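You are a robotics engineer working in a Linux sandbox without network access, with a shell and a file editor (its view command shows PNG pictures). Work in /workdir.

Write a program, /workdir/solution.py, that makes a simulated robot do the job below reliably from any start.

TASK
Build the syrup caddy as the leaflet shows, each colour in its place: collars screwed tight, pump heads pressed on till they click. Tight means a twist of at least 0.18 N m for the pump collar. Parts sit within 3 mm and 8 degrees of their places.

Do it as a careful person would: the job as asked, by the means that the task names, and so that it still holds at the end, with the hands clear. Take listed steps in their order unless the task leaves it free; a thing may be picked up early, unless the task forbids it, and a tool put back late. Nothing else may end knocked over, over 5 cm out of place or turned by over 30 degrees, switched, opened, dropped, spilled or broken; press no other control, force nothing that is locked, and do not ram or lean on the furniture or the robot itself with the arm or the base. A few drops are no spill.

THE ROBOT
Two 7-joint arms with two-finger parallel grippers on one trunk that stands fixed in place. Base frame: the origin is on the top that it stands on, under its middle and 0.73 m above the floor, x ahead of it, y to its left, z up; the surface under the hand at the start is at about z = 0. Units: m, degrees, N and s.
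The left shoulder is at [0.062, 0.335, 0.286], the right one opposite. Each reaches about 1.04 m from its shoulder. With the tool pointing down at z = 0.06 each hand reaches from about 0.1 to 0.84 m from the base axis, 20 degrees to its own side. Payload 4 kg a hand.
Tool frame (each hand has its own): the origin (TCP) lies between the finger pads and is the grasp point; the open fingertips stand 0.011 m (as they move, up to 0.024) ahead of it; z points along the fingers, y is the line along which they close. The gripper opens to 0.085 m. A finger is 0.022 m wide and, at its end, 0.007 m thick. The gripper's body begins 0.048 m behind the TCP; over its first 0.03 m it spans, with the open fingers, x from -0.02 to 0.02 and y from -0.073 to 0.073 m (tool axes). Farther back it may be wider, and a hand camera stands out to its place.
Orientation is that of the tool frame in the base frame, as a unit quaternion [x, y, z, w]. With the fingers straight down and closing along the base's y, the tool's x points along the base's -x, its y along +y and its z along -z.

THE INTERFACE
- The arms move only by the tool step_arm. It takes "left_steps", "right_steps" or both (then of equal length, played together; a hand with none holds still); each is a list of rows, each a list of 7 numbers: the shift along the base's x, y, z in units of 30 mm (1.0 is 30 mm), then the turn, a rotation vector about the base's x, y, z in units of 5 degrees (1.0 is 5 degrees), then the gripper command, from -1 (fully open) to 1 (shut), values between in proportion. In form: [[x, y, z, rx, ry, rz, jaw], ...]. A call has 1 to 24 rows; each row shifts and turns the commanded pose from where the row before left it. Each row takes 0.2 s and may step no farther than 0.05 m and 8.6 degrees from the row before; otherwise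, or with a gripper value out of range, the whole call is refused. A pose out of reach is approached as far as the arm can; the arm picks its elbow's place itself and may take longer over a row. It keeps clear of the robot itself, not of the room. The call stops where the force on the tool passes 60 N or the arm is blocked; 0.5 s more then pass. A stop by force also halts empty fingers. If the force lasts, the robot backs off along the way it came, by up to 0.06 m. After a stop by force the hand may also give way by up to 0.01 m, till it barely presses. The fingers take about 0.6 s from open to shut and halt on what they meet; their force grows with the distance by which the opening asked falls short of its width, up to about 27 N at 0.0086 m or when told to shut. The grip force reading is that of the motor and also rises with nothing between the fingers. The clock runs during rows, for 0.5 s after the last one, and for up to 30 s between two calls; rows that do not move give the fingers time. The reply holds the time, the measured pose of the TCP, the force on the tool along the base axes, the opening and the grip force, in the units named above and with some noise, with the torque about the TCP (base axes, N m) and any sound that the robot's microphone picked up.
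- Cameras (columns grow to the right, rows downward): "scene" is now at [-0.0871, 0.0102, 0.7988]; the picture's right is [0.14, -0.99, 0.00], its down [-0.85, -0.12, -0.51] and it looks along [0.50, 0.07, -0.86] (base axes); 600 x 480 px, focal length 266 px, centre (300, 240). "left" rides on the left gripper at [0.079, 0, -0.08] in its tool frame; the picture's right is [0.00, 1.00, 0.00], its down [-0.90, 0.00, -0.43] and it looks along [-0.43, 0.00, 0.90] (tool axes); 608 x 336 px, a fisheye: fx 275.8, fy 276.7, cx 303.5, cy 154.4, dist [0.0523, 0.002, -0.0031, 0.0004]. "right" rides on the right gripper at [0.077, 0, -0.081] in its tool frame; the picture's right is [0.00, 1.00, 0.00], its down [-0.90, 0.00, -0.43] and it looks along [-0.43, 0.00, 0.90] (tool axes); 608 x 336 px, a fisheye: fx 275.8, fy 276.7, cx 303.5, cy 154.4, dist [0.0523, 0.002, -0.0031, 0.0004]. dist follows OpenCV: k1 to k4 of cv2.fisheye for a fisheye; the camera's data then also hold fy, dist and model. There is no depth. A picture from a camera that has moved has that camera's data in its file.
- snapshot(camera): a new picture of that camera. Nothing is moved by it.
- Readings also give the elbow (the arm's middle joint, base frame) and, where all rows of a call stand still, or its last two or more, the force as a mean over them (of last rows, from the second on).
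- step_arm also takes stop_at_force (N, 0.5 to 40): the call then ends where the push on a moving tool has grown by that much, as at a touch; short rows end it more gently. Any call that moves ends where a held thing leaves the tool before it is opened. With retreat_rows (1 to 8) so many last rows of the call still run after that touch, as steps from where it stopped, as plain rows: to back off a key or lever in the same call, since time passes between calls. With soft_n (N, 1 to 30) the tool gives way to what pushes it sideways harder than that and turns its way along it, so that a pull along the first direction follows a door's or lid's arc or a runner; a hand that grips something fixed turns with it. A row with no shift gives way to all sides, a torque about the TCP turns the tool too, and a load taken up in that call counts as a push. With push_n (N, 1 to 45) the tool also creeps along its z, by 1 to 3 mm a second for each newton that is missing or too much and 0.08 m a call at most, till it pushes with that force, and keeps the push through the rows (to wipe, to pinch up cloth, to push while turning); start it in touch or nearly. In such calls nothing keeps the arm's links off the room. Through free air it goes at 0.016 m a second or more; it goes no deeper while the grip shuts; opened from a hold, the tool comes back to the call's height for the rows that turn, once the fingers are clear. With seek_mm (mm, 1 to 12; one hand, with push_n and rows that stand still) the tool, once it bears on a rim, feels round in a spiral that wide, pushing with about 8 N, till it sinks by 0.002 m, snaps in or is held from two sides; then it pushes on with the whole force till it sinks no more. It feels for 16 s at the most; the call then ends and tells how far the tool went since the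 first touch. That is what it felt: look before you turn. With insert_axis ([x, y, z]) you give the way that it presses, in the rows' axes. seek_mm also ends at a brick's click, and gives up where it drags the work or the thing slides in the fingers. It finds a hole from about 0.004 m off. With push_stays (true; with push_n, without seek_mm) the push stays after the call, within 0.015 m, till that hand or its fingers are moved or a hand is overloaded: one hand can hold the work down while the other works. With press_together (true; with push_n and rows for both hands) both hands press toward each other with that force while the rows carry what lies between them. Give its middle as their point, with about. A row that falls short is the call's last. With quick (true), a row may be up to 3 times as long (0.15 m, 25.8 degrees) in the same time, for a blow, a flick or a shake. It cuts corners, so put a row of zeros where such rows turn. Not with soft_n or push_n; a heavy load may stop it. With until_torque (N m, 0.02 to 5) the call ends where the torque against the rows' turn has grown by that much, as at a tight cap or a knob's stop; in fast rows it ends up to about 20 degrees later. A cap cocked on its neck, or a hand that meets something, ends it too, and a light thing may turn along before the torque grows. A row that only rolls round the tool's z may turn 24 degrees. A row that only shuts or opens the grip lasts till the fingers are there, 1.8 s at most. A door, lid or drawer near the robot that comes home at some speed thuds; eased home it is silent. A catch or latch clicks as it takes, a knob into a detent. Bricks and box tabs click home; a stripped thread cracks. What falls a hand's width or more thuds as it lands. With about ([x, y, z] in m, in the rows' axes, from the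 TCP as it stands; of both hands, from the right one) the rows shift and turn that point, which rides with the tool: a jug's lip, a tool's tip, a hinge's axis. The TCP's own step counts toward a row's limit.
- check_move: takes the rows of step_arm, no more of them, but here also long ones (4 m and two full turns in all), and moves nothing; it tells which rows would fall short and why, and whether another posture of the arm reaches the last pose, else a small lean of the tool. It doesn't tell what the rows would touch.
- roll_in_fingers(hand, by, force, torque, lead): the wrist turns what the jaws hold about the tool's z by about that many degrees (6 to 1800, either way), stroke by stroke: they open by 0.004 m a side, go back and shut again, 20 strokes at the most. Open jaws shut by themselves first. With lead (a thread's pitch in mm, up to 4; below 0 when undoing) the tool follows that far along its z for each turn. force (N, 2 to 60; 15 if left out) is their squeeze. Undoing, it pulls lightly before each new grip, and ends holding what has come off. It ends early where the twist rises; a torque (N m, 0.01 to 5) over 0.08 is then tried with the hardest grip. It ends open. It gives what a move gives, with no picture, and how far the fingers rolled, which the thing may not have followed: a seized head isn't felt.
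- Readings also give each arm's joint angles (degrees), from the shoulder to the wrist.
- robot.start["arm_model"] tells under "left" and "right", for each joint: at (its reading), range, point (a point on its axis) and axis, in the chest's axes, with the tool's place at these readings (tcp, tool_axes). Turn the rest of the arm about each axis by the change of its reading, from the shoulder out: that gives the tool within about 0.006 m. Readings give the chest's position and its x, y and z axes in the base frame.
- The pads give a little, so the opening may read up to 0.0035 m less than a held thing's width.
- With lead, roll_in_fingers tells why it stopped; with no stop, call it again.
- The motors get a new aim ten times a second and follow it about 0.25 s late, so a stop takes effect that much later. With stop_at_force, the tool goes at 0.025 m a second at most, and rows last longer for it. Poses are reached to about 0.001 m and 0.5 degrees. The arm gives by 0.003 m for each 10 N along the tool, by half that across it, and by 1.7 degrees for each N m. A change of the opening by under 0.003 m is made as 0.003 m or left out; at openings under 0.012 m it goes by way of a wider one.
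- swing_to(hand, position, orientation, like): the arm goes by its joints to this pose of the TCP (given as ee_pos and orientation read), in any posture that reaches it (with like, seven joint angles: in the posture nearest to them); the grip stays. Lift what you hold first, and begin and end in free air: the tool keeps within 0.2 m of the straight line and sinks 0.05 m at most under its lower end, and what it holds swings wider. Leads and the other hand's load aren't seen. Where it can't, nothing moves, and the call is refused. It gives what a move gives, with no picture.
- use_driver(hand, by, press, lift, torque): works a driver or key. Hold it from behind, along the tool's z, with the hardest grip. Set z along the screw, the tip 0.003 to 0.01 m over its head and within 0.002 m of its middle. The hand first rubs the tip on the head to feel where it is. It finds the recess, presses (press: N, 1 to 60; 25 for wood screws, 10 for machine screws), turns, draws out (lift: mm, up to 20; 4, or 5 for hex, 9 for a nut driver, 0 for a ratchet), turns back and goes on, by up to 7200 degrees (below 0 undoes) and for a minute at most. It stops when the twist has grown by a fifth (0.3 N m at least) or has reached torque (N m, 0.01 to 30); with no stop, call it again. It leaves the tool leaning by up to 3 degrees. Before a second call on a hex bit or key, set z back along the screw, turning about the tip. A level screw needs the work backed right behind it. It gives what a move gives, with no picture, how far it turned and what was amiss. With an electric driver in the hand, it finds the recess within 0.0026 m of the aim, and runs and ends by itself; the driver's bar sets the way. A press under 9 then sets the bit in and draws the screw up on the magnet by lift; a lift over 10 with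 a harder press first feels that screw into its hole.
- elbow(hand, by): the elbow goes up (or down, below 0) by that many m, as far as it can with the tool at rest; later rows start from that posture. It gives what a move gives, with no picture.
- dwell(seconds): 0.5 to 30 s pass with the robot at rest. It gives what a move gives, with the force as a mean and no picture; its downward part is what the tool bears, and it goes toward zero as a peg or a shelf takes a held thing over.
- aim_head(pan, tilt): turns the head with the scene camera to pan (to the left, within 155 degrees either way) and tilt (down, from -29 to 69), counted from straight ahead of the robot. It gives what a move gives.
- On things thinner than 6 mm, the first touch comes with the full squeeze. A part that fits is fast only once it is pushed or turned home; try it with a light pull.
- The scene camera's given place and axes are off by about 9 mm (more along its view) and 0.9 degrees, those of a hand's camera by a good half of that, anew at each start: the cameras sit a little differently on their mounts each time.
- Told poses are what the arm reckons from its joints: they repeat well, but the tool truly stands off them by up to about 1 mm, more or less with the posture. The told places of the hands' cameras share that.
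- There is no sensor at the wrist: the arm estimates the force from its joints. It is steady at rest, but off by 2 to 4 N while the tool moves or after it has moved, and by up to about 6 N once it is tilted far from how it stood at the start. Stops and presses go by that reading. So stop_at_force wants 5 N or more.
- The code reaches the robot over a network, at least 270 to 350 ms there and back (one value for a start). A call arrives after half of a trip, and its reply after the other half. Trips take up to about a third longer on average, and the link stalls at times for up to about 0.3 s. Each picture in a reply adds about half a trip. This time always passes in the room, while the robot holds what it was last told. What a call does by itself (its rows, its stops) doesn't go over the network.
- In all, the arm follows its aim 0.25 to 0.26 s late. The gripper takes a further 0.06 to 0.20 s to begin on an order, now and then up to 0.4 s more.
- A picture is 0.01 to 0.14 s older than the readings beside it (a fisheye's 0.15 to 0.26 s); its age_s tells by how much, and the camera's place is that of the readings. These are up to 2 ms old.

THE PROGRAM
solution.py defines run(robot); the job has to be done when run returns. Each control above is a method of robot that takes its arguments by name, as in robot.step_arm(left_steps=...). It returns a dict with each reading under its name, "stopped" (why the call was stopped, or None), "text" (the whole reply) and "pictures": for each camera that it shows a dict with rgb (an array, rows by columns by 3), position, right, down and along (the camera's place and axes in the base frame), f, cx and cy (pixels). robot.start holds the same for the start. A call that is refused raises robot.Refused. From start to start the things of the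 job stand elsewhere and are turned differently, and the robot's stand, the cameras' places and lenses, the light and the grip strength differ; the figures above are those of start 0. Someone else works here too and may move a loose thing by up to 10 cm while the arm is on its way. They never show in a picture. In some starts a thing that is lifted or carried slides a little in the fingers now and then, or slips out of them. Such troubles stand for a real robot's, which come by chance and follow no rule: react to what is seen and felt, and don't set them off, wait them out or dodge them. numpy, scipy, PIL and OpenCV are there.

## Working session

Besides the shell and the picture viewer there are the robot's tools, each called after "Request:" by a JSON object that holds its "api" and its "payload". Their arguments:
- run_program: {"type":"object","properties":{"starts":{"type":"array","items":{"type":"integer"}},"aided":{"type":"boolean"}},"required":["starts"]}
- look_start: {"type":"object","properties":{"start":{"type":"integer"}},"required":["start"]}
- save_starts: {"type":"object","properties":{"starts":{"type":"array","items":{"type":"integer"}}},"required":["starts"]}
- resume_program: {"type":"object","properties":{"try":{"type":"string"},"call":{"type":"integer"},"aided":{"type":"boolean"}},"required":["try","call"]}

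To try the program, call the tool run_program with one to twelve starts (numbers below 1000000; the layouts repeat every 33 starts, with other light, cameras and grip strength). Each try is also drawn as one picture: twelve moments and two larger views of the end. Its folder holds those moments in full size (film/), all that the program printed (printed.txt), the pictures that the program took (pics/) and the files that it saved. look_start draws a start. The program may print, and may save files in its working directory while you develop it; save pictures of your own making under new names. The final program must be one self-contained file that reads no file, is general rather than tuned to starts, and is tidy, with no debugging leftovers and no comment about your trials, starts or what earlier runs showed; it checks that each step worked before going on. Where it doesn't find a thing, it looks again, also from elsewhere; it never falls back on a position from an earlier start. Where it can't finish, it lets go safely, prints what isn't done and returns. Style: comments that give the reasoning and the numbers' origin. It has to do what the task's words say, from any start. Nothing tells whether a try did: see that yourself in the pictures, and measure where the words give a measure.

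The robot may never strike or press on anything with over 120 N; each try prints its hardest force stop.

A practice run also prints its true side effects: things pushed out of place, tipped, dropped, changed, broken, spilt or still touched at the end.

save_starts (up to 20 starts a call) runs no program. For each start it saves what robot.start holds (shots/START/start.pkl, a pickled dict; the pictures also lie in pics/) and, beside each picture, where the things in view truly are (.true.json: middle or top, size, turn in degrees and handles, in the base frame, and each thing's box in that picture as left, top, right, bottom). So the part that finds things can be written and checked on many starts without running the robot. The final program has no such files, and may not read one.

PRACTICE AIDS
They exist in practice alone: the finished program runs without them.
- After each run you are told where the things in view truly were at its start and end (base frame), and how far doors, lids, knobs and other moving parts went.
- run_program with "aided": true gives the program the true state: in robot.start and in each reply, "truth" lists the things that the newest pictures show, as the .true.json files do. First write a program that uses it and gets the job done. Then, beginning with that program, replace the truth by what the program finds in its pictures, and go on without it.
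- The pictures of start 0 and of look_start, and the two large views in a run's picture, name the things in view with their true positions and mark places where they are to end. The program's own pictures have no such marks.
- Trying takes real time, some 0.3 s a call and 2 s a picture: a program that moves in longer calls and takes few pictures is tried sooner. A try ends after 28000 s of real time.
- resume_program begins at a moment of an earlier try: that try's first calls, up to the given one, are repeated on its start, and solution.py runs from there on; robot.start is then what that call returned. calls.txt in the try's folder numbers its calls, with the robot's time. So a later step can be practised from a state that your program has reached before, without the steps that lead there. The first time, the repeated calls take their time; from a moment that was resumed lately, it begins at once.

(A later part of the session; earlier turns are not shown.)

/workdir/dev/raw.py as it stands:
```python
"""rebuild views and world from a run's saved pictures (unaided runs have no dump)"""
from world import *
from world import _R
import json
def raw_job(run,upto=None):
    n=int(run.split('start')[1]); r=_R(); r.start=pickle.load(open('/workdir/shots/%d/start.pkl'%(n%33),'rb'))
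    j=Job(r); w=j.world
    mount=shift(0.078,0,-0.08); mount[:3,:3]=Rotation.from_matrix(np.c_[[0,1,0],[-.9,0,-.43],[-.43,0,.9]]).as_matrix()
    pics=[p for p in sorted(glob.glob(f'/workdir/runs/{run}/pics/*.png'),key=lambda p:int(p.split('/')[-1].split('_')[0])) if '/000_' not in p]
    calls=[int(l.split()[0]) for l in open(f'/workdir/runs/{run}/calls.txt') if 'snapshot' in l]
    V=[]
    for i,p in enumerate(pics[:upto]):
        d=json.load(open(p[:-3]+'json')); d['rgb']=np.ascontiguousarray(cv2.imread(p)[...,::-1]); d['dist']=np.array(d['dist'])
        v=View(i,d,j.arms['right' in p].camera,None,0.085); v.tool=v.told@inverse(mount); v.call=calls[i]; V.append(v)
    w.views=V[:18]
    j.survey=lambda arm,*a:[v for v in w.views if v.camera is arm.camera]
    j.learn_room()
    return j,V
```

Request:
{"api": "run_program", "payload": {"starts": [203,204,206,207,208,209,211,212,213,214,215,216], "aided": false}}

```text
start 203: the program ran to its end; ended at 1844 s after 629 calls; force stops 0; side effects: none; picture: runs/043_start203/film.png
truly, at the start (base frame, m): syrup caddy middle [0.369, -0.009, 0.023], turned -90.0 degrees; lime pump bottle middle [0.215, 0.39, 0.053], turned 107.0 degrees; syrup pump middle [0.304, -0.215, 0.078], turned -90.0 degrees; lime name plate middle [0.39, -0.334, 0.027], turned -90.0 degrees; mango pump bottle middle [0.416, 0.418, 0.058], turned -49.0 degrees; syrup pump middle [0.39, -0.215, 0.078], turned -90.0 degrees; mango name plate middle [0.476, -0.334, 0.027], turned -90.0 degrees; ginger pump bottle middle [0.354, 0.215, 0.062], turned 67.0 degrees; syrup pump middle [0.476, -0.215, 0.078], turned -90.0 degrees; ginger name plate middle [0.304, -0.334, 0.027], turned -90.0 degrees; pump collar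 middle [0.254, 0.274, 0.018], turned 153.0 degrees; pump head middle [0.572, -0.294, 0.012], turned -32.0 degrees; pump collar middle [0.483, 0.114, 0.011], turned 110.0 degrees; pump head middle [0.101, -0.184, 0.012], turned 45.0 degrees; pump collar middle [0.433, 0.179, 0.016], turned -106.0 degrees; pump head middle [0.389, -0.272, 0.021], turned -90.0 degrees
truly, at the end (base frame, m): syrup caddy middle [0.369, -0.009, 0.023], turned -91.0 degrees; lime pump bottle middle [0.387, 0.08, 0.066], turned 89.0 degrees; syrup pump middle [0.385, -0.096, 0.092], turned -64.0 degrees; lime name plate middle [0.33, 0.08, 0.031], turned 89.0 degrees; mango pump bottle middle [0.386, -0.008, 0.066], turned 179.0 degrees; syrup pump middle [0.386, -0.008, 0.092], turned -77.0 degrees; mango name plate middle [0.329, -0.008, 0.031], turned 89.0 degrees; ginger pump bottle middle [0.385, -0.097, 0.066], turned 89.0 degrees; syrup pump middle [0.387, 0.08, 0.092], turned -59.0 degrees; ginger name plate middle [0.328, -0.096, 0.031], turned 89.0 degrees; pump collar middle [0.386, -0.008, 0.116], turned 162.0 degrees; pump head middle [0.374, 0.08, 0.162], turned -91.0 degrees; pump collar middle [0.387, 0.08, 0.116], turned 170.0 degrees; pump head middle [0.373, -0.007, 0.162], turned -91.0 degrees; pump collar middle [0.385, -0.097, 0.116], turned -76.0 degrees; pump head middle [0.372, -0.096, 0.162], turned -91.0 degrees
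Trying again: the mango bottle slipped out of the fingers.
Trying again: the mango head slipped out of the fingers.
Trying again: the mango head slipped out of the fingers.
The caddy is built.

start 204: the program ran to its end; ended at 1522 s after 522 calls; force stops 0; side effects: none; picture: runs/043_start204/film.png
truly, at the start (base frame, m): syrup caddy middle [0.372, 0.006, 0.023], turned -98.0 degrees; lime pump bottle middle [0.601, 0.283, 0.053], turned -12.0 degrees; syrup pump middle [0.304, -0.215, 0.078], turned -90.0 degrees; lime name plate middle [0.39, -0.334, 0.027], turned -90.0 degrees; mango pump bottle middle [0.474, 0.285, 0.062], turned 113.0 degrees; syrup pump middle [0.39, -0.215, 0.078], turned -90.0 degrees; mango name plate middle [0.476, -0.334, 0.027], turned -90.0 degrees; ginger pump bottle middle [0.457, 0.442, 0.026], turned 90.0 degrees; syrup pump middle [0.476, -0.215, 0.078], turned -90.0 degrees; ginger name plate middle [0.304, -0.334, 0.027], turned -90.0 degrees; pump collar middle [0.195, -0.031, 0.011], turned -116.0 degrees; pump head middle [0.392, -0.418, 0.012], turned -27.0 degrees; pump collar middle [0.509, 0.208, 0.02], turned -104.0 degrees; pump head middle [0.588, -0.351, 0.012], turned 148.0 degrees; pump collar middle [0.175, 0.309, 0.011], turned -97.0 degrees; pump head middle [0.389, -0.272, 0.021], turned -90.0 degrees
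truly, at the end (base frame, m): syrup caddy middle [0.372, 0.006, 0.023], turned -98.0 degrees; lime pump bottle middle [0.4, 0.092, 0.066], turned -8.0 degrees; syrup pump middle [0.377, -0.083, 0.092], turned -86.0 degrees; lime name plate middle [0.343, 0.098, 0.031], turned 83.0 degrees; mango pump bottle middle [0.388, 0.004, 0.066], turned 82.0 degrees; syrup pump middle [0.4, 0.092, 0.092], turned -81.0 degrees; mango name plate middle [0.332, 0.011, 0.031], turned 82.0 degrees; ginger pump bottle middle [0.377, -0.083, 0.066], turned 172.0 degrees; syrup pump middle [0.389, 0.005, 0.092], turned -83.0 degrees; ginger name plate middle [0.321, -0.076, 0.031], turned 82.0 degrees; pump collar middle [0.377, -0.083, 0.116], turned -80.0 degrees; pump head middle [0.387, 0.094, 0.162], turned -99.0 degrees; pump collar middle [0.388, 0.004, 0.116], turned 111.0 degrees; pump head middle [0.376, 0.007, 0.162], turned -99.0 degrees; pump collar middle [0.4, 0.092, 0.116], turned -101.0 degrees; pump head middle [0.364, -0.081, 0.162], turned -97.0 degrees
Trying again: the ginger bottle slipped out of the fingers.
Trying again: the ginger bottle slipped out of the fingers.
The caddy is built.

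start 206: the program ran to its end; ended at 1377 s after 462 calls; force stops 0; side effects: none; picture: runs/043_start206/film.png
truly, at the start (base frame, m): syrup caddy middle [0.32, 0.059, 0.023], turned -88.0 degrees; lime pump bottle middle [0.542, 0.378, 0.053], turned -113.0 degrees; syrup pump middle [0.264, -0.149, 0.078], turned -90.0 degrees; lime name plate middle [0.349, -0.269, 0.027], turned -90.0 degrees; mango pump bottle middle [0.364, 0.388, 0.062], turned -151.0 degrees; syrup pump middle [0.35, -0.15, 0.078], turned -90.0 degrees; mango name plate middle [0.435, -0.269, 0.027], turned -90.0 degrees; ginger pump bottle middle [0.324, 0.493, 0.057], turned 101.0 degrees; syrup pump middle [0.436, -0.15, 0.078], turned -90.0 degrees; ginger name plate middle [0.263, -0.268, 0.027], turned -90.0 degrees; pump collar middle [0.217, 0.286, 0.02], turned -140.0 degrees; pump head middle [0.434, 0.009, 0.012], turned -95.0 degrees; pump collar middle [0.212, 0.463, 0.017], turned -37.0 degrees; pump head middle [0.233, -0.35, 0.012], turned 119.0 degrees; pump collar middle [0.376, 0.3, 0.02], turned 103.0 degrees; pump head middle [0.349, -0.207, 0.021], turned -90.0 degrees
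truly, at the end (base frame, m): syrup caddy middle [0.32, 0.058, 0.023], turned -88.0 degrees; lime pump bottle middle [0.334, 0.146, 0.066], turned -178.0 degrees; syrup pump middle [0.339, -0.029, 0.092], turned -108.0 degrees; lime name plate middle [0.277, 0.146, 0.031], turned 91.0 degrees; mango pump bottle middle [0.337, 0.058, 0.066], turned -178.0 degrees; syrup pump middle [0.337, 0.059, 0.092], turned -44.0 degrees; mango name plate middle [0.28, 0.058, 0.031], turned 91.0 degrees; ginger pump bottle middle [0.339, -0.029, 0.066], turned 1.0 degrees; syrup pump middle [0.334, 0.146, 0.092], turned -148.0 degrees; ginger name plate middle [0.282, -0.03, 0.031], turned 92.0 degrees; pump collar middle [0.337, 0.058, 0.116], turned -152.0 degrees; pump head middle [0.321, 0.146, 0.162], turned -87.0 degrees; pump collar middle [0.334, 0.146, 0.116], turned -92.0 degrees; pump head middle [0.324, 0.058, 0.162], turned -88.0 degrees; pump collar middle [0.339, -0.029, 0.116], turned 66.0 degrees; pump head middle [0.326, -0.029, 0.162], turned -89.0 degrees
The caddy is built.

start 207: the program ran to its end; ended at 1423 s after 486 calls; force stops 0; side effects: none; picture: runs/043_start207/film.png
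truly, at the start (base frame, m): syrup caddy middle [0.37, 0.028, 0.023], turned -92.0 degrees; lime pump bottle middle [0.355, 0.44, 0.057], turned 108.0 degrees; syrup pump middle [0.304, -0.215, 0.078], turned -90.0 degrees; lime name plate middle [0.39, -0.334, 0.027], turned -90.0 degrees; mango pump bottle middle [0.462, 0.45, 0.057], turned -124.0 degrees; syrup pump middle [0.39, -0.215, 0.078], turned -90.0 degrees; mango name plate middle [0.476, -0.334, 0.027], turned -90.0 degrees; ginger pump bottle middle [0.188, 0.384, 0.053], turned 43.0 degrees; syrup pump middle [0.476, -0.215, 0.078], turned -90.0 degrees; ginger name plate middle [0.304, -0.334, 0.027], turned -90.0 degrees; pump collar middle [0.316, 0.227, 0.02], turned 51.0 degrees; pump head middle [0.209, -0.187, 0.012], turned 85.0 degrees; pump collar middle [0.507, 0.288, 0.017], turned -124.0 degrees; pump head middle [0.593, -0.312, 0.012], turned -34.0 degrees; pump collar middle [0.494, 0.123, 0.011], turned -89.0 degrees; pump head middle [0.389, -0.272, 0.021], turned -90.0 degrees
truly, at the end (base frame, m): syrup caddy middle [0.37, 0.028, 0.023], turned -92.0 degrees; lime pump bottle middle [0.39, 0.115, 0.066], turned 88.0 degrees; syrup pump middle [0.386, 0.028, 0.092], turned -93.0 degrees; lime name plate middle [0.333, 0.117, 0.031], turned 88.0 degrees; mango pump bottle middle [0.386, 0.028, 0.066], turned -2.0 degrees; syrup pump middle [0.384, -0.06, 0.092], turned -48.0 degrees; mango name plate middle [0.33, 0.029, 0.031], turned 88.0 degrees; ginger pump bottle middle [0.383, -0.06, 0.066], turned 88.0 degrees; syrup pump middle [0.389, 0.115, 0.092], turned -20.0 degrees; ginger name plate middle [0.327, -0.058, 0.031], turned 88.0 degrees; pump collar middle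 [0.383, -0.06, 0.116], turned 8.0 degrees; pump head middle [0.376, 0.115, 0.162], turned -90.0 degrees; pump collar middle [0.39, 0.115, 0.116], turned 141.0 degrees; pump head middle [0.373, 0.029, 0.162], turned -93.0 degrees; pump collar middle [0.386, 0.028, 0.116], turned -30.0 degrees; pump head middle [0.371, -0.06, 0.162], turned -92.0 degrees
The caddy is built.

start 208: the program ran to its end; ended at 1544 s after 525 calls; force stops 0; side effects: none; picture: runs/043_start208/film.png
truly, at the start (base frame, m): syrup caddy middle [0.38, 0.02, 0.023], turned -80.0 degrees; lime pump bottle middle [0.189, 0.423, 0.053], turned 156.0 degrees; syrup pump middle [0.293, -0.191, 0.078], turned -92.0 degrees; lime name plate middle [0.374, -0.314, 0.027], turned -92.0 degrees; mango pump bottle middle [0.473, 0.428, 0.053], turned -58.0 degrees; syrup pump middle [0.379, -0.195, 0.078], turned -92.0 degrees; mango name plate middle [0.46, -0.317, 0.027], turned -92.0 degrees; ginger pump bottle middle [0.595, 0.288, 0.026], turned 98.0 degrees; syrup pump middle [0.465, -0.198, 0.078], turned -92.0 degrees; ginger name plate middle [0.288, -0.31, 0.027], turned -92.0 degrees; pump collar middle [0.205, 0.272, 0.011], turned 73.0 degrees; pump head middle [0.601, -0.376, 0.012], turned 40.0 degrees; pump collar middle [0.262, 0.354, 0.02], turned 94.0 degrees; pump head middle [0.583, -0.252, 0.012], turned 4.0 degrees; pump collar middle [0.292, 0.442, 0.011], turned 65.0 degrees; pump head middle [0.375, -0.252, 0.021], turned -92.0 degrees
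truly, at the end (base frame, m): syrup caddy middle [0.38, 0.02, 0.023], turned -80.0 degrees; lime pump bottle middle [0.38, 0.11, 0.066], turned 100.0 degrees; syrup pump middle [0.412, -0.065, 0.092], turned -106.0 degrees; lime name plate middle [0.325, 0.099, 0.031], turned 100.0 degrees; mango pump bottle middle [0.396, 0.023, 0.066], turned -80.0 degrees; syrup pump middle [0.395, 0.023, 0.092], turned -61.0 degrees; mango name plate middle [0.34, 0.013, 0.031], turned 100.0 degrees; ginger pump bottle middle [0.412, -0.064, 0.066], turned -170.0 degrees; syrup pump middle [0.38, 0.11, 0.092], turned -81.0 degrees; ginger name plate middle [0.356, -0.073, 0.031], turned 100.0 degrees; pump collar middle [0.412, -0.064, 0.116], turned 95.0 degrees; pump head middle [0.367, 0.108, 0.162], turned -79.0 degrees; pump collar middle [0.38, 0.11, 0.116], turned 88.0 degrees; pump head middle [0.382, 0.021, 0.162], turned -80.0 degrees; pump collar middle [0.396, 0.023, 0.116], turned -18.0 degrees; pump head middle [0.399, -0.067, 0.162], turned -79.0 degrees
Trying again: no way was found to get the ginger bottle to its place.
Trying again: no way was found to get the ginger bottle to its place.
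The caddy is built.

start 209: the program ran to its end; ended at 1481 s after 491 calls; force stops 0; side effects: none; picture: runs/043_start209/film.png
truly, at the start (base frame, m): syrup caddy middle [0.324, 0.039, 0.023], turned -92.0 degrees; lime pump bottle middle [0.206, 0.496, 0.026], turned 145.0 degrees; syrup pump middle [0.254, -0.165, 0.078], turned -90.0 degrees; lime name plate middle [0.34, -0.284, 0.027], turned -90.0 degrees; mango pump bottle middle [0.508, 0.448, 0.026], turned 22.0 degrees; syrup pump middle [0.34, -0.165, 0.078], turned -90.0 degrees; mango name plate middle [0.426, -0.284, 0.027], turned -90.0 degrees; ginger pump bottle middle [0.15, 0.453, 0.057], turned 87.0 degrees; syrup pump middle [0.426, -0.165, 0.078], turned -90.0 degrees; ginger name plate middle [0.254, -0.284, 0.027], turned -90.0 degrees; pump collar middle [0.264, 0.23, 0.015], turned 120.0 degrees; pump head middle [0.423, -0.032, 0.012], turned -156.0 degrees; pump collar middle [0.347, 0.24, 0.016], turned 69.0 degrees; pump head middle [0.192, -0.108, 0.012], turned 171.0 degrees; pump collar middle [0.426, 0.151, 0.011], turned -26.0 degrees; pump head middle [0.339, -0.222, 0.021], turned -90.0 degrees
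truly, at the end (base frame, m): syrup caddy middle [0.324, 0.039, 0.023], turned -92.0 degrees; lime pump bottle middle [0.344, 0.127, 0.066], turned -2.0 degrees; syrup pump middle [0.338, -0.05, 0.092], turned -50.0 degrees; lime name plate middle [0.287, 0.128, 0.031], turned 88.0 degrees; mango pump bottle middle [0.341, 0.038, 0.066], turned -2.0 degrees; syrup pump middle [0.341, 0.038, 0.092], turned -51.0 degrees; mango name plate middle [0.284, 0.04, 0.031], turned 88.0 degrees; ginger pump bottle middle [0.338, -0.05, 0.066], turned 178.0 degrees; syrup pump middle [0.344, 0.127, 0.092], turned -92.0 degrees; ginger name plate middle [0.281, -0.048, 0.031], turned 88.0 degrees; pump collar middle [0.338, -0.05, 0.116], turned 130.0 degrees; pump head middle [0.331, 0.127, 0.162], turned -92.0 degrees; pump collar middle [0.341, 0.038, 0.116], turned 134.0 degrees; pump head middle [0.328, 0.038, 0.162], turned -91.0 degrees; pump collar middle [0.344, 0.127, 0.116], turned -54.0 degrees; pump head middle [0.325, -0.05, 0.162], turned -93.0 degrees
The caddy is built.

start 211: the program ran to its end; ended at 1718 s after 601 calls; force stops 0; side effects: none; picture: runs/043_start211/film.png
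truly, at the start (base frame, m): syrup caddy middle [0.373, -0.044, 0.023], turned -89.0 degrees; lime pump bottle middle [0.554, 0.211, 0.053], turned 96.0 degrees; syrup pump middle [0.312, -0.255, 0.078], turned -92.0 degrees; lime name plate middle [0.395, -0.377, 0.027], turned -92.0 degrees; mango pump bottle middle [0.467, 0.39, 0.053], turned -90.0 degrees; syrup pump middle [0.398, -0.258, 0.078], turned -92.0 degrees; mango name plate middle [0.481, -0.379, 0.027], turned -92.0 degrees; ginger pump bottle middle [0.592, 0.285, 0.026], turned -105.0 degrees; syrup pump middle [0.484, -0.26, 0.078], turned -92.0 degrees; ginger name plate middle [0.309, -0.374, 0.027], turned -92.0 degrees; pump collar middle [0.249, -0.006, 0.011], turned 58.0 degrees; pump head middle [0.188, -0.371, 0.012], turned -109.0 degrees; pump collar middle [0.373, 0.405, 0.011], turned -99.0 degrees; pump head middle [0.44, -0.409, 0.021], turned -29.0 degrees; pump collar middle [0.491, 0.059, 0.011], turned 125.0 degrees; pump head middle [0.396, -0.315, 0.021], turned -92.0 degrees
truly, at the end (base frame, m): syrup caddy middle [0.373, -0.044, 0.023], turned -89.0 degrees; lime pump bottle middle [0.388, 0.044, 0.066], turned 91.0 degrees; syrup pump middle [0.39, -0.043, 0.092], turned -74.0 degrees; lime name plate middle [0.332, 0.043, 0.031], turned 91.0 degrees; mango pump bottle middle [0.389, -0.043, 0.066], turned -89.0 degrees; syrup pump middle [0.388, 0.044, 0.092], turned -46.0 degrees; mango name plate middle [0.333, -0.045, 0.031], turned 90.0 degrees; ginger pump bottle middle [0.391, -0.132, 0.066], turned -89.0 degrees; syrup pump middle [0.391, -0.132, 0.092], turned -88.0 degrees; ginger name plate middle [0.335, -0.132, 0.031], turned 91.0 degrees; pump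 collar middle [0.391, -0.132, 0.116], turned 31.0 degrees; pump head middle [0.375, 0.043, 0.162], turned -89.0 degrees; pump collar middle [0.389, -0.043, 0.116], turned 144.0 degrees; pump head middle [0.377, -0.043, 0.162], turned -88.0 degrees; pump collar middle [0.388, 0.044, 0.116], turned 141.0 degrees; pump head middle [0.378, -0.132, 0.162], turned -90.0 degrees
Trying again: no way was found to get the ginger bottle to its place.
Trying again: the black collar slipped out of the fingers.
Trying again: the black collar slipped out of the fingers.
The caddy is built.

start 212: the program ran to its end; ended at 1403 s after 460 calls; force stops 0; side effects: none; picture: runs/043_start212/film.png
truly, at the start (base frame, m): syrup caddy middle [0.374, -0.012, 0.023], turned -92.0 degrees; lime pump bottle middle [0.259, 0.44, 0.053], turned 149.0 degrees; syrup pump middle [0.304, -0.215, 0.078], turned -90.0 degrees; lime name plate middle [0.39, -0.334, 0.027], turned -90.0 degrees; mango pump bottle middle [0.159, 0.35, 0.053], turned -75.0 degrees; syrup pump middle [0.39, -0.215, 0.078], turned -90.0 degrees; mango name plate middle [0.476, -0.334, 0.027], turned -90.0 degrees; ginger pump bottle middle [0.441, 0.354, 0.062], turned 94.0 degrees; syrup pump middle [0.476, -0.215, 0.078], turned -90.0 degrees; ginger name plate middle [0.304, -0.334, 0.027], turned -90.0 degrees; pump collar middle [0.256, -0.108, 0.011], turned 23.0 degrees; pump head middle [0.598, -0.25, 0.012], turned 148.0 degrees; pump collar middle [0.301, 0.349, 0.02], turned 116.0 degrees; pump head middle [0.458, -0.423, 0.012], turned -91.0 degrees; pump collar middle [0.386, 0.172, 0.015], turned -54.0 degrees; pump head middle [0.389, -0.272, 0.021], turned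 -90.0 degrees
truly, at the end (base frame, m): syrup caddy middle [0.374, -0.012, 0.023], turned -92.0 degrees; lime pump bottle middle [0.394, 0.075, 0.066], turned 88.0 degrees; syrup pump middle [0.388, -0.101, 0.092], turned -104.0 degrees; lime name plate middle [0.337, 0.077, 0.031], turned 88.0 degrees; mango pump bottle middle [0.391, -0.013, 0.066], turned -92.0 degrees; syrup pump middle [0.391, -0.012, 0.092], turned -47.0 degrees; mango name plate middle [0.334, -0.011, 0.031], turned 88.0 degrees; ginger pump bottle middle [0.387, -0.101, 0.066], turned -2.0 degrees; syrup pump middle [0.394, 0.075, 0.092], turned -90.0 degrees; ginger name plate middle [0.331, -0.099, 0.031], turned 88.0 degrees; pump collar middle [0.387, -0.101, 0.116], turned 33.0 degrees; pump head middle [0.381, 0.076, 0.162], turned -92.0 degrees; pump collar middle [0.394, 0.075, 0.116], turned 172.0 degrees; pump head middle [0.378, -0.012, 0.162], turned -91.0 degrees; pump collar middle [0.391, -0.013, 0.116], turned -27.0 degrees; pump head middle [0.375, -0.1, 0.162], turned -92.0 degrees
The caddy is built.

start 213: the program ran to its end; ended at 1437 s after 504 calls; force stops 0; side effects: none; picture: runs/043_start213/film.png
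truly, at the start (base frame, m): syrup caddy middle [0.331, -0.04, 0.023], turned -87.0 degrees; lime pump bottle middle [0.381, 0.25, 0.062], turned 93.0 degrees; syrup pump middle [0.254, -0.265, 0.078], turned -90.0 degrees; lime name plate middle [0.34, -0.384, 0.027], turned -90.0 degrees; mango pump bottle middle [0.463, 0.38, 0.026], turned -116.0 degrees; syrup pump middle [0.34, -0.265, 0.078], turned -90.0 degrees; mango name plate middle [0.426, -0.384, 0.027], turned -90.0 degrees; ginger pump bottle middle [0.24, 0.384, 0.053], turned -143.0 degrees; syrup pump middle [0.426, -0.265, 0.078], turned -90.0 degrees; ginger name plate middle [0.254, -0.384, 0.027], turned -90.0 degrees; pump collar middle [0.153, 0.165, 0.011], turned 148.0 degrees; pump head middle [0.44, -0.159, 0.012], turned -13.0 degrees; pump collar middle [0.44, -0.091, 0.011], turned -72.0 degrees; pump head middle [0.587, -0.406, 0.012], turned 144.0 degrees; pump collar middle [0.432, 0.091, 0.011], turned -174.0 degrees; pump head middle [0.339, -0.322, 0.021], turned -90.0 degrees
truly, at the end (base frame, m): syrup caddy middle [0.331, -0.04, 0.023], turned -87.0 degrees; lime pump bottle middle [0.342, 0.049, 0.066], turned 94.0 degrees; syrup pump middle [0.353, -0.126, 0.092], turned -38.0 degrees; lime name plate middle [0.286, 0.046, 0.031], turned 93.0 degrees; mango pump bottle middle [0.348, -0.039, 0.066], turned 93.0 degrees; syrup pump middle [0.348, -0.039, 0.092], turned -28.0 degrees; mango name plate middle [0.291, -0.043, 0.031], turned 93.0 degrees; ginger pump bottle middle [0.353, -0.127, 0.066], turned -87.0 degrees; syrup pump middle [0.342, 0.049, 0.092], turned -17.0 degrees; ginger name plate middle [0.296, -0.131, 0.031], turned 94.0 degrees; pump collar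 middle [0.342, 0.049, 0.116], turned 97.0 degrees; pump head middle [0.329, 0.049, 0.162], turned -87.0 degrees; pump collar middle [0.348, -0.039, 0.116], turned -59.0 degrees; pump head middle [0.335, -0.04, 0.162], turned -88.0 degrees; pump collar middle [0.353, -0.127, 0.116], turned 108.0 degrees; pump head middle [0.34, -0.127, 0.162], turned -87.0 degrees
The caddy is built.

start 214: the program ran to its end; ended at 1383 s after 472 calls; force stops 0; side effects: none; picture: runs/043_start214/film.png
truly, at the start (base frame, m): syrup caddy middle [0.403, 0.002, 0.023], turned -100.0 degrees; lime pump bottle middle [0.275, 0.312, 0.062], turned 79.0 degrees; syrup pump middle [0.282, -0.22, 0.078], turned -90.0 degrees; lime name plate middle [0.368, -0.339, 0.027], turned -90.0 degrees; mango pump bottle middle [0.328, 0.44, 0.053], turned -43.0 degrees; syrup pump middle [0.368, -0.22, 0.078], turned -90.0 degrees; mango name plate middle [0.454, -0.339, 0.027], turned -90.0 degrees; ginger pump bottle middle [0.435, 0.434, 0.053], turned -83.0 degrees; syrup pump middle [0.454, -0.22, 0.078], turned -90.0 degrees; ginger name plate middle [0.282, -0.339, 0.027], turned -90.0 degrees; pump collar middle [0.223, -0.016, 0.011], turned -32.0 degrees; pump head middle [0.557, -0.359, 0.012], turned 142.0 degrees; pump collar middle [0.458, 0.196, 0.02], turned 168.0 degrees; pump head middle [0.39, -0.417, 0.012], turned -92.0 degrees; pump collar middle [0.621, 0.274, 0.011], turned 17.0 degrees; pump head middle [0.367, -0.277, 0.021], turned -90.0 degrees
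truly, at the end (base frame, m): syrup caddy middle [0.404, 0.002, 0.023], turned -100.0 degrees; lime pump bottle middle [0.435, 0.086, 0.066], turned 80.0 degrees; syrup pump middle [0.436, 0.086, 0.092], turned -100.0 degrees; lime name plate middle [0.38, 0.095, 0.031], turned 79.0 degrees; mango pump bottle middle [0.42, -0.001, 0.066], turned -100.0 degrees; syrup pump middle [0.42, 0.0, 0.092], turned -37.0 degrees; mango name plate middle [0.364, 0.009, 0.031], turned 80.0 degrees; ginger pump bottle middle [0.404, -0.087, 0.066], turned -100.0 degrees; syrup pump middle [0.404, -0.087, 0.092], turned -88.0 degrees; ginger name plate middle [0.349, -0.078, 0.031], turned 80.0 degrees; pump collar middle [0.404, -0.087, 0.116], turned -32.0 degrees; pump head middle [0.423, 0.09, 0.162], turned -107.0 degrees; pump collar middle [0.42, -0.001, 0.116], turned -100.0 degrees; pump head middle [0.407, 0.002, 0.162], turned -99.0 degrees; pump collar middle [0.435, 0.086, 0.116], turned 36.0 degrees; pump head middle [0.391, -0.085, 0.162], turned -100.0 degrees
Trying again: the black collar slipped out of the fingers.
Trying again: the mango head slipped out of the fingers.
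The caddy is built.

start 215: the program ran to its end; ended at 1539 s after 517 calls; force stops 0; side effects: none; picture: runs/043_start215/film.png
truly, at the start (base frame, m): syrup caddy middle [0.401, 0.034, 0.023], turned -89.0 degrees; lime pump bottle middle [0.613, 0.333, 0.053], turned 139.0 degrees; syrup pump middle [0.304, -0.165, 0.078], turned -90.0 degrees; lime name plate middle [0.39, -0.284, 0.027], turned -90.0 degrees; mango pump bottle middle [0.287, 0.456, 0.062], turned 110.0 degrees; syrup pump middle [0.39, -0.165, 0.078], turned -90.0 degrees; mango name plate middle [0.476, -0.284, 0.027], turned -90.0 degrees; ginger pump bottle middle [0.391, 0.442, 0.062], turned 2.0 degrees; syrup pump middle [0.476, -0.165, 0.078], turned -90.0 degrees; ginger name plate middle [0.304, -0.284, 0.027], turned -90.0 degrees; pump collar middle [0.28, 0.066, 0.011], turned -81.0 degrees; pump head middle [0.475, -0.379, 0.012], turned -125.0 degrees; pump collar middle [0.455, 0.318, 0.02], turned -119.0 degrees; pump head middle [0.577, -0.24, 0.012], turned -160.0 degrees; pump collar middle [0.169, 0.336, 0.011], turned 60.0 degrees; pump head middle [0.389, -0.222, 0.021], turned -90.0 degrees
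truly, at the end (base frame, m): syrup caddy middle [0.401, 0.034, 0.023], turned -90.0 degrees; lime pump bottle middle [0.416, 0.122, 0.066], turned 91.0 degrees; syrup pump middle [0.418, 0.035, 0.092], turned -104.0 degrees; lime name plate middle [0.36, 0.121, 0.031], turned 91.0 degrees; mango pump bottle middle [0.417, 0.034, 0.066], turned 0.0 degrees; syrup pump middle [0.418, -0.055, 0.092], turned -74.0 degrees; mango name plate middle [0.361, 0.034, 0.031], turned 90.0 degrees; ginger pump bottle middle [0.418, -0.054, 0.066], turned -90.0 degrees; syrup pump middle [0.417, 0.122, 0.092], turned -33.0 degrees; ginger name plate middle [0.361, -0.054, 0.031], turned -89.0 degrees; pump collar middle [0.418, -0.054, 0.116], turned -126.0 degrees; pump head middle [0.404, 0.122, 0.162], turned -88.0 degrees; pump collar middle [0.417, 0.034, 0.116], turned 103.0 degrees; pump head middle [0.405, 0.034, 0.162], turned -89.0 degrees; pump collar middle [0.416, 0.122, 0.116], turned 15.0 degrees; pump head middle [0.405, -0.055, 0.162], turned -90.0 degrees
Trying again: the ginger plate doesn't seem to sit right.
Trying again: no way was found to get the ginger plate to its place.
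Trying again: no way was found to get the ginger plate to its place.
While freeing the hand: no way was found to get the ginger plate to its place.
The caddy is built.

start 216: the program ran to its end; ended at 1394 s after 460 calls; force stops 0; side effects: none; picture: runs/043_start216/film.png
truly, at the start (base frame, m): syrup caddy middle [0.396, 0.029, 0.023], turned -88.0 degrees; lime pump bottle middle [0.53, 0.427, 0.053], turned -121.0 degrees; syrup pump middle [0.266, -0.231, 0.078], turned -82.0 degrees; lime name plate middle [0.368, -0.336, 0.027], turned -82.0 degrees; mango pump bottle middle [0.552, 0.31, 0.053], turned 179.0 degrees; syrup pump middle [0.351, -0.219, 0.078], turned -82.0 degrees; mango name plate middle [0.453, -0.324, 0.027], turned -82.0 degrees; ginger pump bottle middle [0.433, 0.266, 0.062], turned 19.0 degrees; syrup pump middle [0.436, -0.206, 0.078], turned -82.0 degrees; ginger name plate middle [0.283, -0.349, 0.027], turned -82.0 degrees; pump collar middle [0.256, 0.06, 0.011], turned 116.0 degrees; pump head middle [0.482, -0.278, 0.021], turned 2.0 degrees; pump collar middle [0.389, 0.413, 0.016], turned -117.0 degrees; pump head middle [0.622, -0.265, 0.012], turned 73.0 degrees; pump collar middle [0.44, 0.347, 0.02], turned -72.0 degrees; pump head middle [0.358, -0.275, 0.021], turned -82.0 degrees
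truly, at the end (base frame, m): syrup caddy middle [0.396, 0.029, 0.023], turned -89.0 degrees; lime pump bottle middle [0.41, 0.118, 0.066], turned -89.0 degrees; lime name plate middle [0.354, 0.116, 0.031], turned 91.0 degrees; mango pump bottle middle [0.413, 0.03, 0.066], turned -179.0 degrees; syrup pump middle [0.412, 0.029, 0.092], turned -36.0 degrees; mango name plate middle [0.356, 0.028, 0.031], turned 91.0 degrees; ginger pump bottle middle [0.415, -0.059, 0.066], turned 1.0 degrees; syrup pump middle [0.41, 0.118, 0.092], turned -80.0 degrees; ginger name plate middle [0.358, -0.06, 0.031], turned 91.0 degrees; pump collar middle [0.413, 0.03, 0.116], turned 76.0 degrees; pump head middle [0.397, 0.118, 0.162], turned -91.0 degrees; pump collar middle [0.41, 0.118, 0.116], turned -130.0 degrees; pump head middle [0.399, 0.029, 0.162], turned -90.0 degrees; pump collar middle [0.415, -0.059, 0.116], turned -102.0 degrees; pump head middle [0.402, -0.059, 0.162], turned -88.0 degrees
The caddy is built.
```

```bash
cd /workdir; ls runs/043_start215; grep -n "" runs/043_start215/calls.txt | sed -n '1,3p;400,520p' | cut -c1-110 | awk '{printf "%s | ", $0; if (NR%3==0) print ""}' | cut -c1-330
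```

```text
calls.txt
film
film.png
pics
printed.txt
solution.py
1:1 7.8 s swing_to | 2:2 10.8 s swing_to | 3:3 11.1 s snapshot | 
400:400 1233.5 s snapshot | 401:401 1235.9 s step_arm | 402:402 1239.4 s step_arm | 
403:403 1240.5 s step_arm | 404:404 1241.7 s step_arm | 405:405 1244.5 s step_arm | 
406:406 1246.4 s step_arm | 407:407 1249.4 s step_arm | 408:408 1249.7 s snapshot | 
409:409 1252.8 s snapshot | 410:410 1257.8 s swing_to | 411:411 1264.3 s step_arm | 
412:412 1265.8 s step_arm | 413:413 1270.8 s step_arm | 414:414 1272.2 s step_arm | 
415:415 1273.9 s step_arm | 416:416 1275.8 s step_arm | 417:417 1280.6 s swing_to | 
418:418 1284.3 s swing_to | 419:419 1284.7 s snapshot | 420:420 1288.6 s swing_to | 
421:421 1289.0 s snapshot | 422:422 1298.3 s swing_to | 423:423 1298.6 s snapshot | 
424:424 1306.2 s step_arm | 425:425 1315.3 s swing_to | 426:426 1318.8 s swing_to | 
427:427 1319.1 s snapshot | 428:428 1325.9 s step_arm | 429:429 1326.3 s snapshot | 
430:430 1328.2 s step_arm | 431:431 1331.6 s step_arm | 432:432 1332.8 s step_arm | 
433:433 1334.1 s step_arm | 434:434 1336.3 s step_arm | 435:435 1337.9 s step_arm | 
436:436 1341.0 s step_arm | 437:437 1341.3 s snapshot | 438:438 1346.8 s swing_to | 
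439:439 1347.2 s snapshot | 440:440 1348.6 s step_arm | 441:441 1353.4 s swing_to | 
442:442 1358.1 s step_arm | 443:443 1359.1 s step_arm | 444:444 1360.1 s step_arm | 
445:445 1362.0 s step_arm | 446:446 1363.2 s step_arm | 447:447 1364.9 s step_arm | 
448:448 1366.0 s step_arm | 449:449 1370.4 s swing_to | 450:450 1370.8 s snapshot | 
451:451 1377.8 s swing_to | 452:452 1383.6 s swing_to | 453:453 1390.3 s step_arm | 
454:454 1391.8 s step_arm | 455:455 1392.2 s snapshot | 456:456 1394.2 s step_arm | 
457:457 1397.0 s step_arm | 458:458 1398.2 s step_arm | 459:459 1399.8 s step_arm | 
460:460 1400.1 s snapshot | 461:461 1402.0 s step_arm | 462:462 1403.7 s step_arm | 
463:463 1409.9 s swing_to | 464:464 1412.9 s swing_to | 465:465 1413.2 s snapshot | 
466:466 1419.3 s step_arm | 467:467 1419.7 s snapshot | 468:468 1421.2 s step_arm | 
469:469 1422.2 s step_arm | 470:470 1423.2 s step_arm | 471:471 1426.7 s step_arm | 
472:472 1428.6 s step_arm | 473:473 1431.5 s step_arm | 474:474 1431.8 s snapshot | 
475:475 1436.0 s swing_to | 476:476 1439.5 s swing_to | 477:477 1446.1 s step_arm | 
478:478 1447.6 s step_arm | 479:479 1448.0 s snapshot | 480:480 1450.0 s step_arm | 
481:481 1452.9 s step_arm | 482:482 1454.2 s step_arm | 483:483 1455.8 s step_arm | 
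484:484 1456.2 s snapshot | 485:485 1458.0 s step_arm | 486:486 1459.7 s step_arm | 
487:487 1463.5 s swing_to | 488:488 1466.7 s swing_to | 489:489 1467.0 s snapshot | 
490:490 1473.1 s step_arm | 491:491 1473.5 s snapshot | 492:492 1475.1 s step_arm | 
493:493 1478.6 s step_arm | 494:494 1480.3 s step_arm | 495:495 1483.1 s step_arm | 
496:496 1483.4 s snapshot | 497:497 1487.7 s swing_to | 498:498 1491.0 s swing_to | 
499:499 1497.8 s step_arm | 500:500 1499.3 s step_arm | 501:501 1499.8 s snapshot | 
502:502 1501.8 s step_arm | 503:503 1504.5 s step_arm | 504:504 1506.0 s step_arm | 
505:505 1507.6 s step_arm | 506:506 1507.9 s snapshot | 507:507 1509.9 s step_arm | 
508:508 1516.0 s swing_to | 509:509 1519.2 s swing_to | 510:510 1519.6 s snapshot | 
511:511 1522.4 s swing_to | 512:512 1525.9 s swing_to | 513:513 1526.2 s snapshot | 
514:514 1530.5 s swing_to | 515:515 1530.8 s snapshot | 516:516 1538.9 s swing_to | 
```

```bash
cd /workdir/dev; python3 leaf.py 043; python3 leaf.py 037; cat some.py; cat ends.py
```

```text
start203 0.93; start204 0.88; start206 0.97; start207 0.97; start208 0.96; start209 0.95; start211 0.83; start212 0.89; start213 0.82; start214 0.96; start215 0.97; start216 0.95; start195 0.96; start196 0.84; start197 0.97; start198 0.97; start199 0.96; start200 0.93; start201 0.96; start202 0.85; start205 0.94; start210 0.86; start221 0.82; start227 0.94; """chosen pictures: some.py cols RUN:call,call ..."""
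import sys,glob,cv2,numpy as np
ims=[]; cols=int(sys.argv[1])
for a in sys.argv[2:]:
    run,cs=a.split(':'); run=glob.glob(f'runs/{run[:3]}_start{run[4:]}')[0]
    calls=[int(l.split()[0]) for l in open(f'{run}/calls.txt') if 'snapshot' in l]
    pics=[p for p in sorted(glob.glob(f'{run}/pics/*.png'),key=lambda p:int(p.split('/')[-1].split('_')[0])) if '/000_' not in p]
    for c in cs.split(','):
        im=cv2.imread(pics[calls.index(int(c))])[:300,120:490]; im=(255*(im/255.)**.7).astype(np.uint8).copy(); cv2.putText(im,f'{run[-3:]} c{c}',(4,16),0,.6,(0,255,255),2); ims.append(im)
h,w=ims[0].shape[:2]; S=np.zeros((-(-len(ims)//cols)*h,cols*w,3),np.uint8)
for j,i in enumerate(ims): S[j//cols*h:][:h,j%cols*w:][:,:w]=i
cv2.imwrite('tmp/pics.png',S)
import sys,glob,cv2,numpy as np
ims=[]
for r in sorted(glob.glob('runs/%s_start*'%sys.argv[1])):
    p=sorted(glob.glob(r+'/pics/*.png'))[-int(sys.argv[2]) if len(sys.argv)>2 else -1]; im=cv2.imread(p); im=(255*(im/255.)**.7).astype(np.uint8)[::-1,::-1].copy()
    cv2.putText(im,r[9:],(4,16),0,.6,(0,255,255),2); ims.append(im)
h,w=ims[0].shape[:2]; c=3; S=np.zeros((-(-len(ims)//c)*h,c*w,3),np.uint8)
for j,i in enumerate(ims): S[j//c*h:][:h,j%c*w:][:,:w]=i
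cv2.imwrite('tmp/ends.png',S)
```

```bash
cd /workdir; python3 dev/some.py 4 043_215:400,408,409,419,421,423,427,429,437,439,450,455
```

```text
(no output)
```

View /workdir/tmp/pics.png

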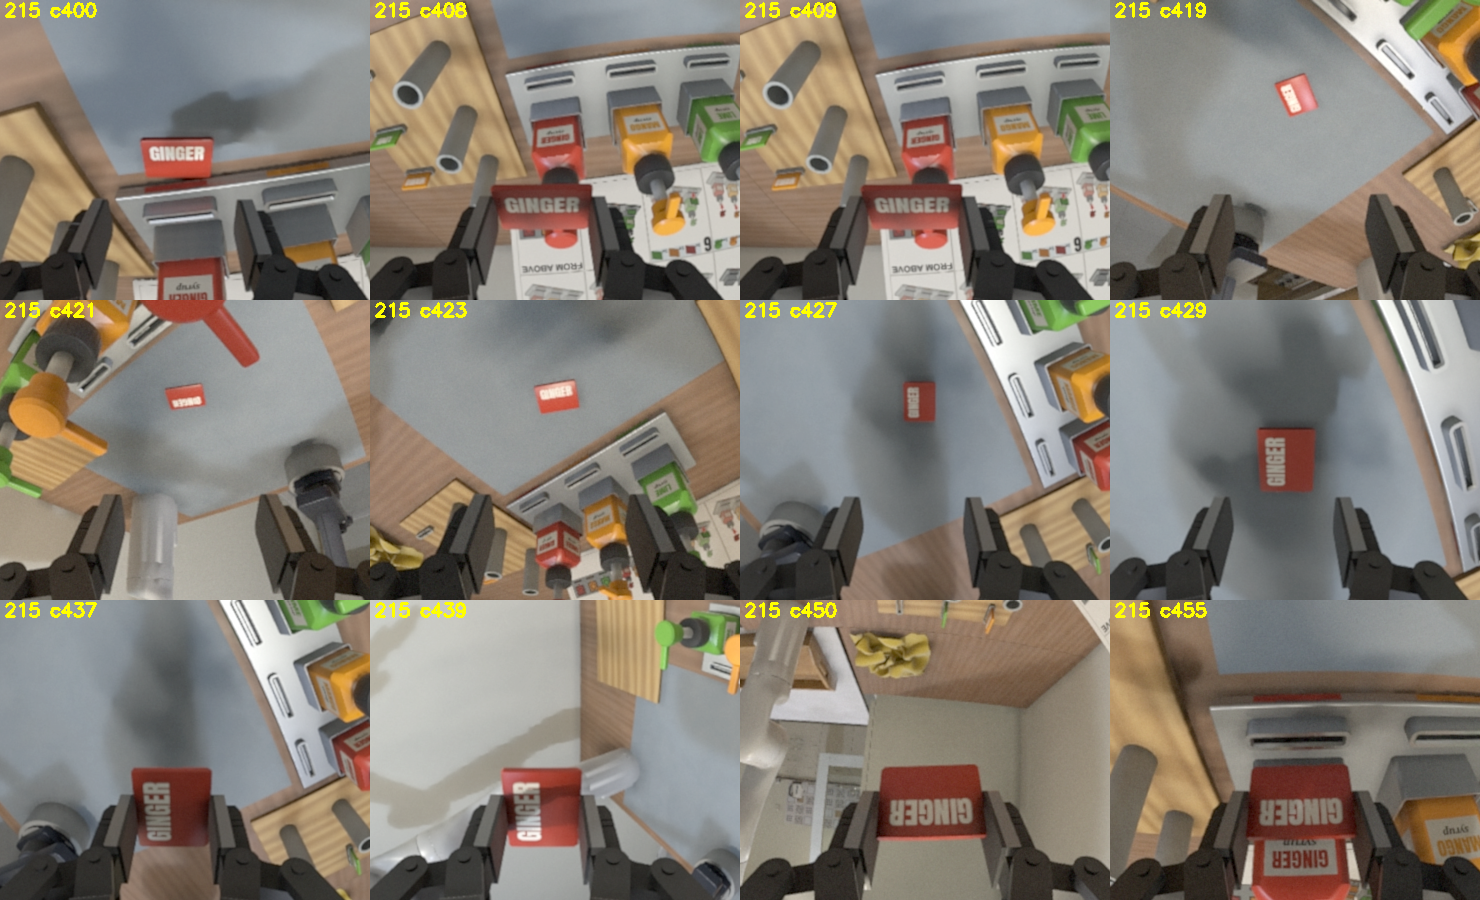

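```bash
cd /workdir; grep snapshot runs/043_start215/calls.txt | awk '$1>360 && $1<401 {printf "%s ", $1}'; python3 dev/some.py 4 043_215:$(grep snapshot runs/043_start215/calls.txt | awk '$1>360 && $1<401 {print $1}' | tail -8 | paste -sd,); sed -n 372,392p runs/043_start215/calls.txt | paste -sd'|'; python3 dev/ends.py 043 3
```

```text
364 368 370 375 379 386 390 392 394 397 400 372 1159.3 s step_arm|373 1161.3 s step_arm|374 1164.1 s step_arm|375 1164.5 s snapshot|376 1168.5 s swing_to|377 1175.1 s step_arm|378 1176.8 s step_arm|379 1177.1 s snapshot|380 1179.0 s step_arm|381 1181.2 s step_arm|382 1182.7 s step_arm|383 1189.2 s step_arm|384 1190.6 s step_arm|385 1192.3 s step_arm|386 1192.7 s snapshot|387 1194.7 s step_arm|388 1200.2 s swing_to|389 1203.2 s swing_to|390 1203.5 s snapshot|391 1207.3 s swing_to|392 1207.6 s snapshot
```

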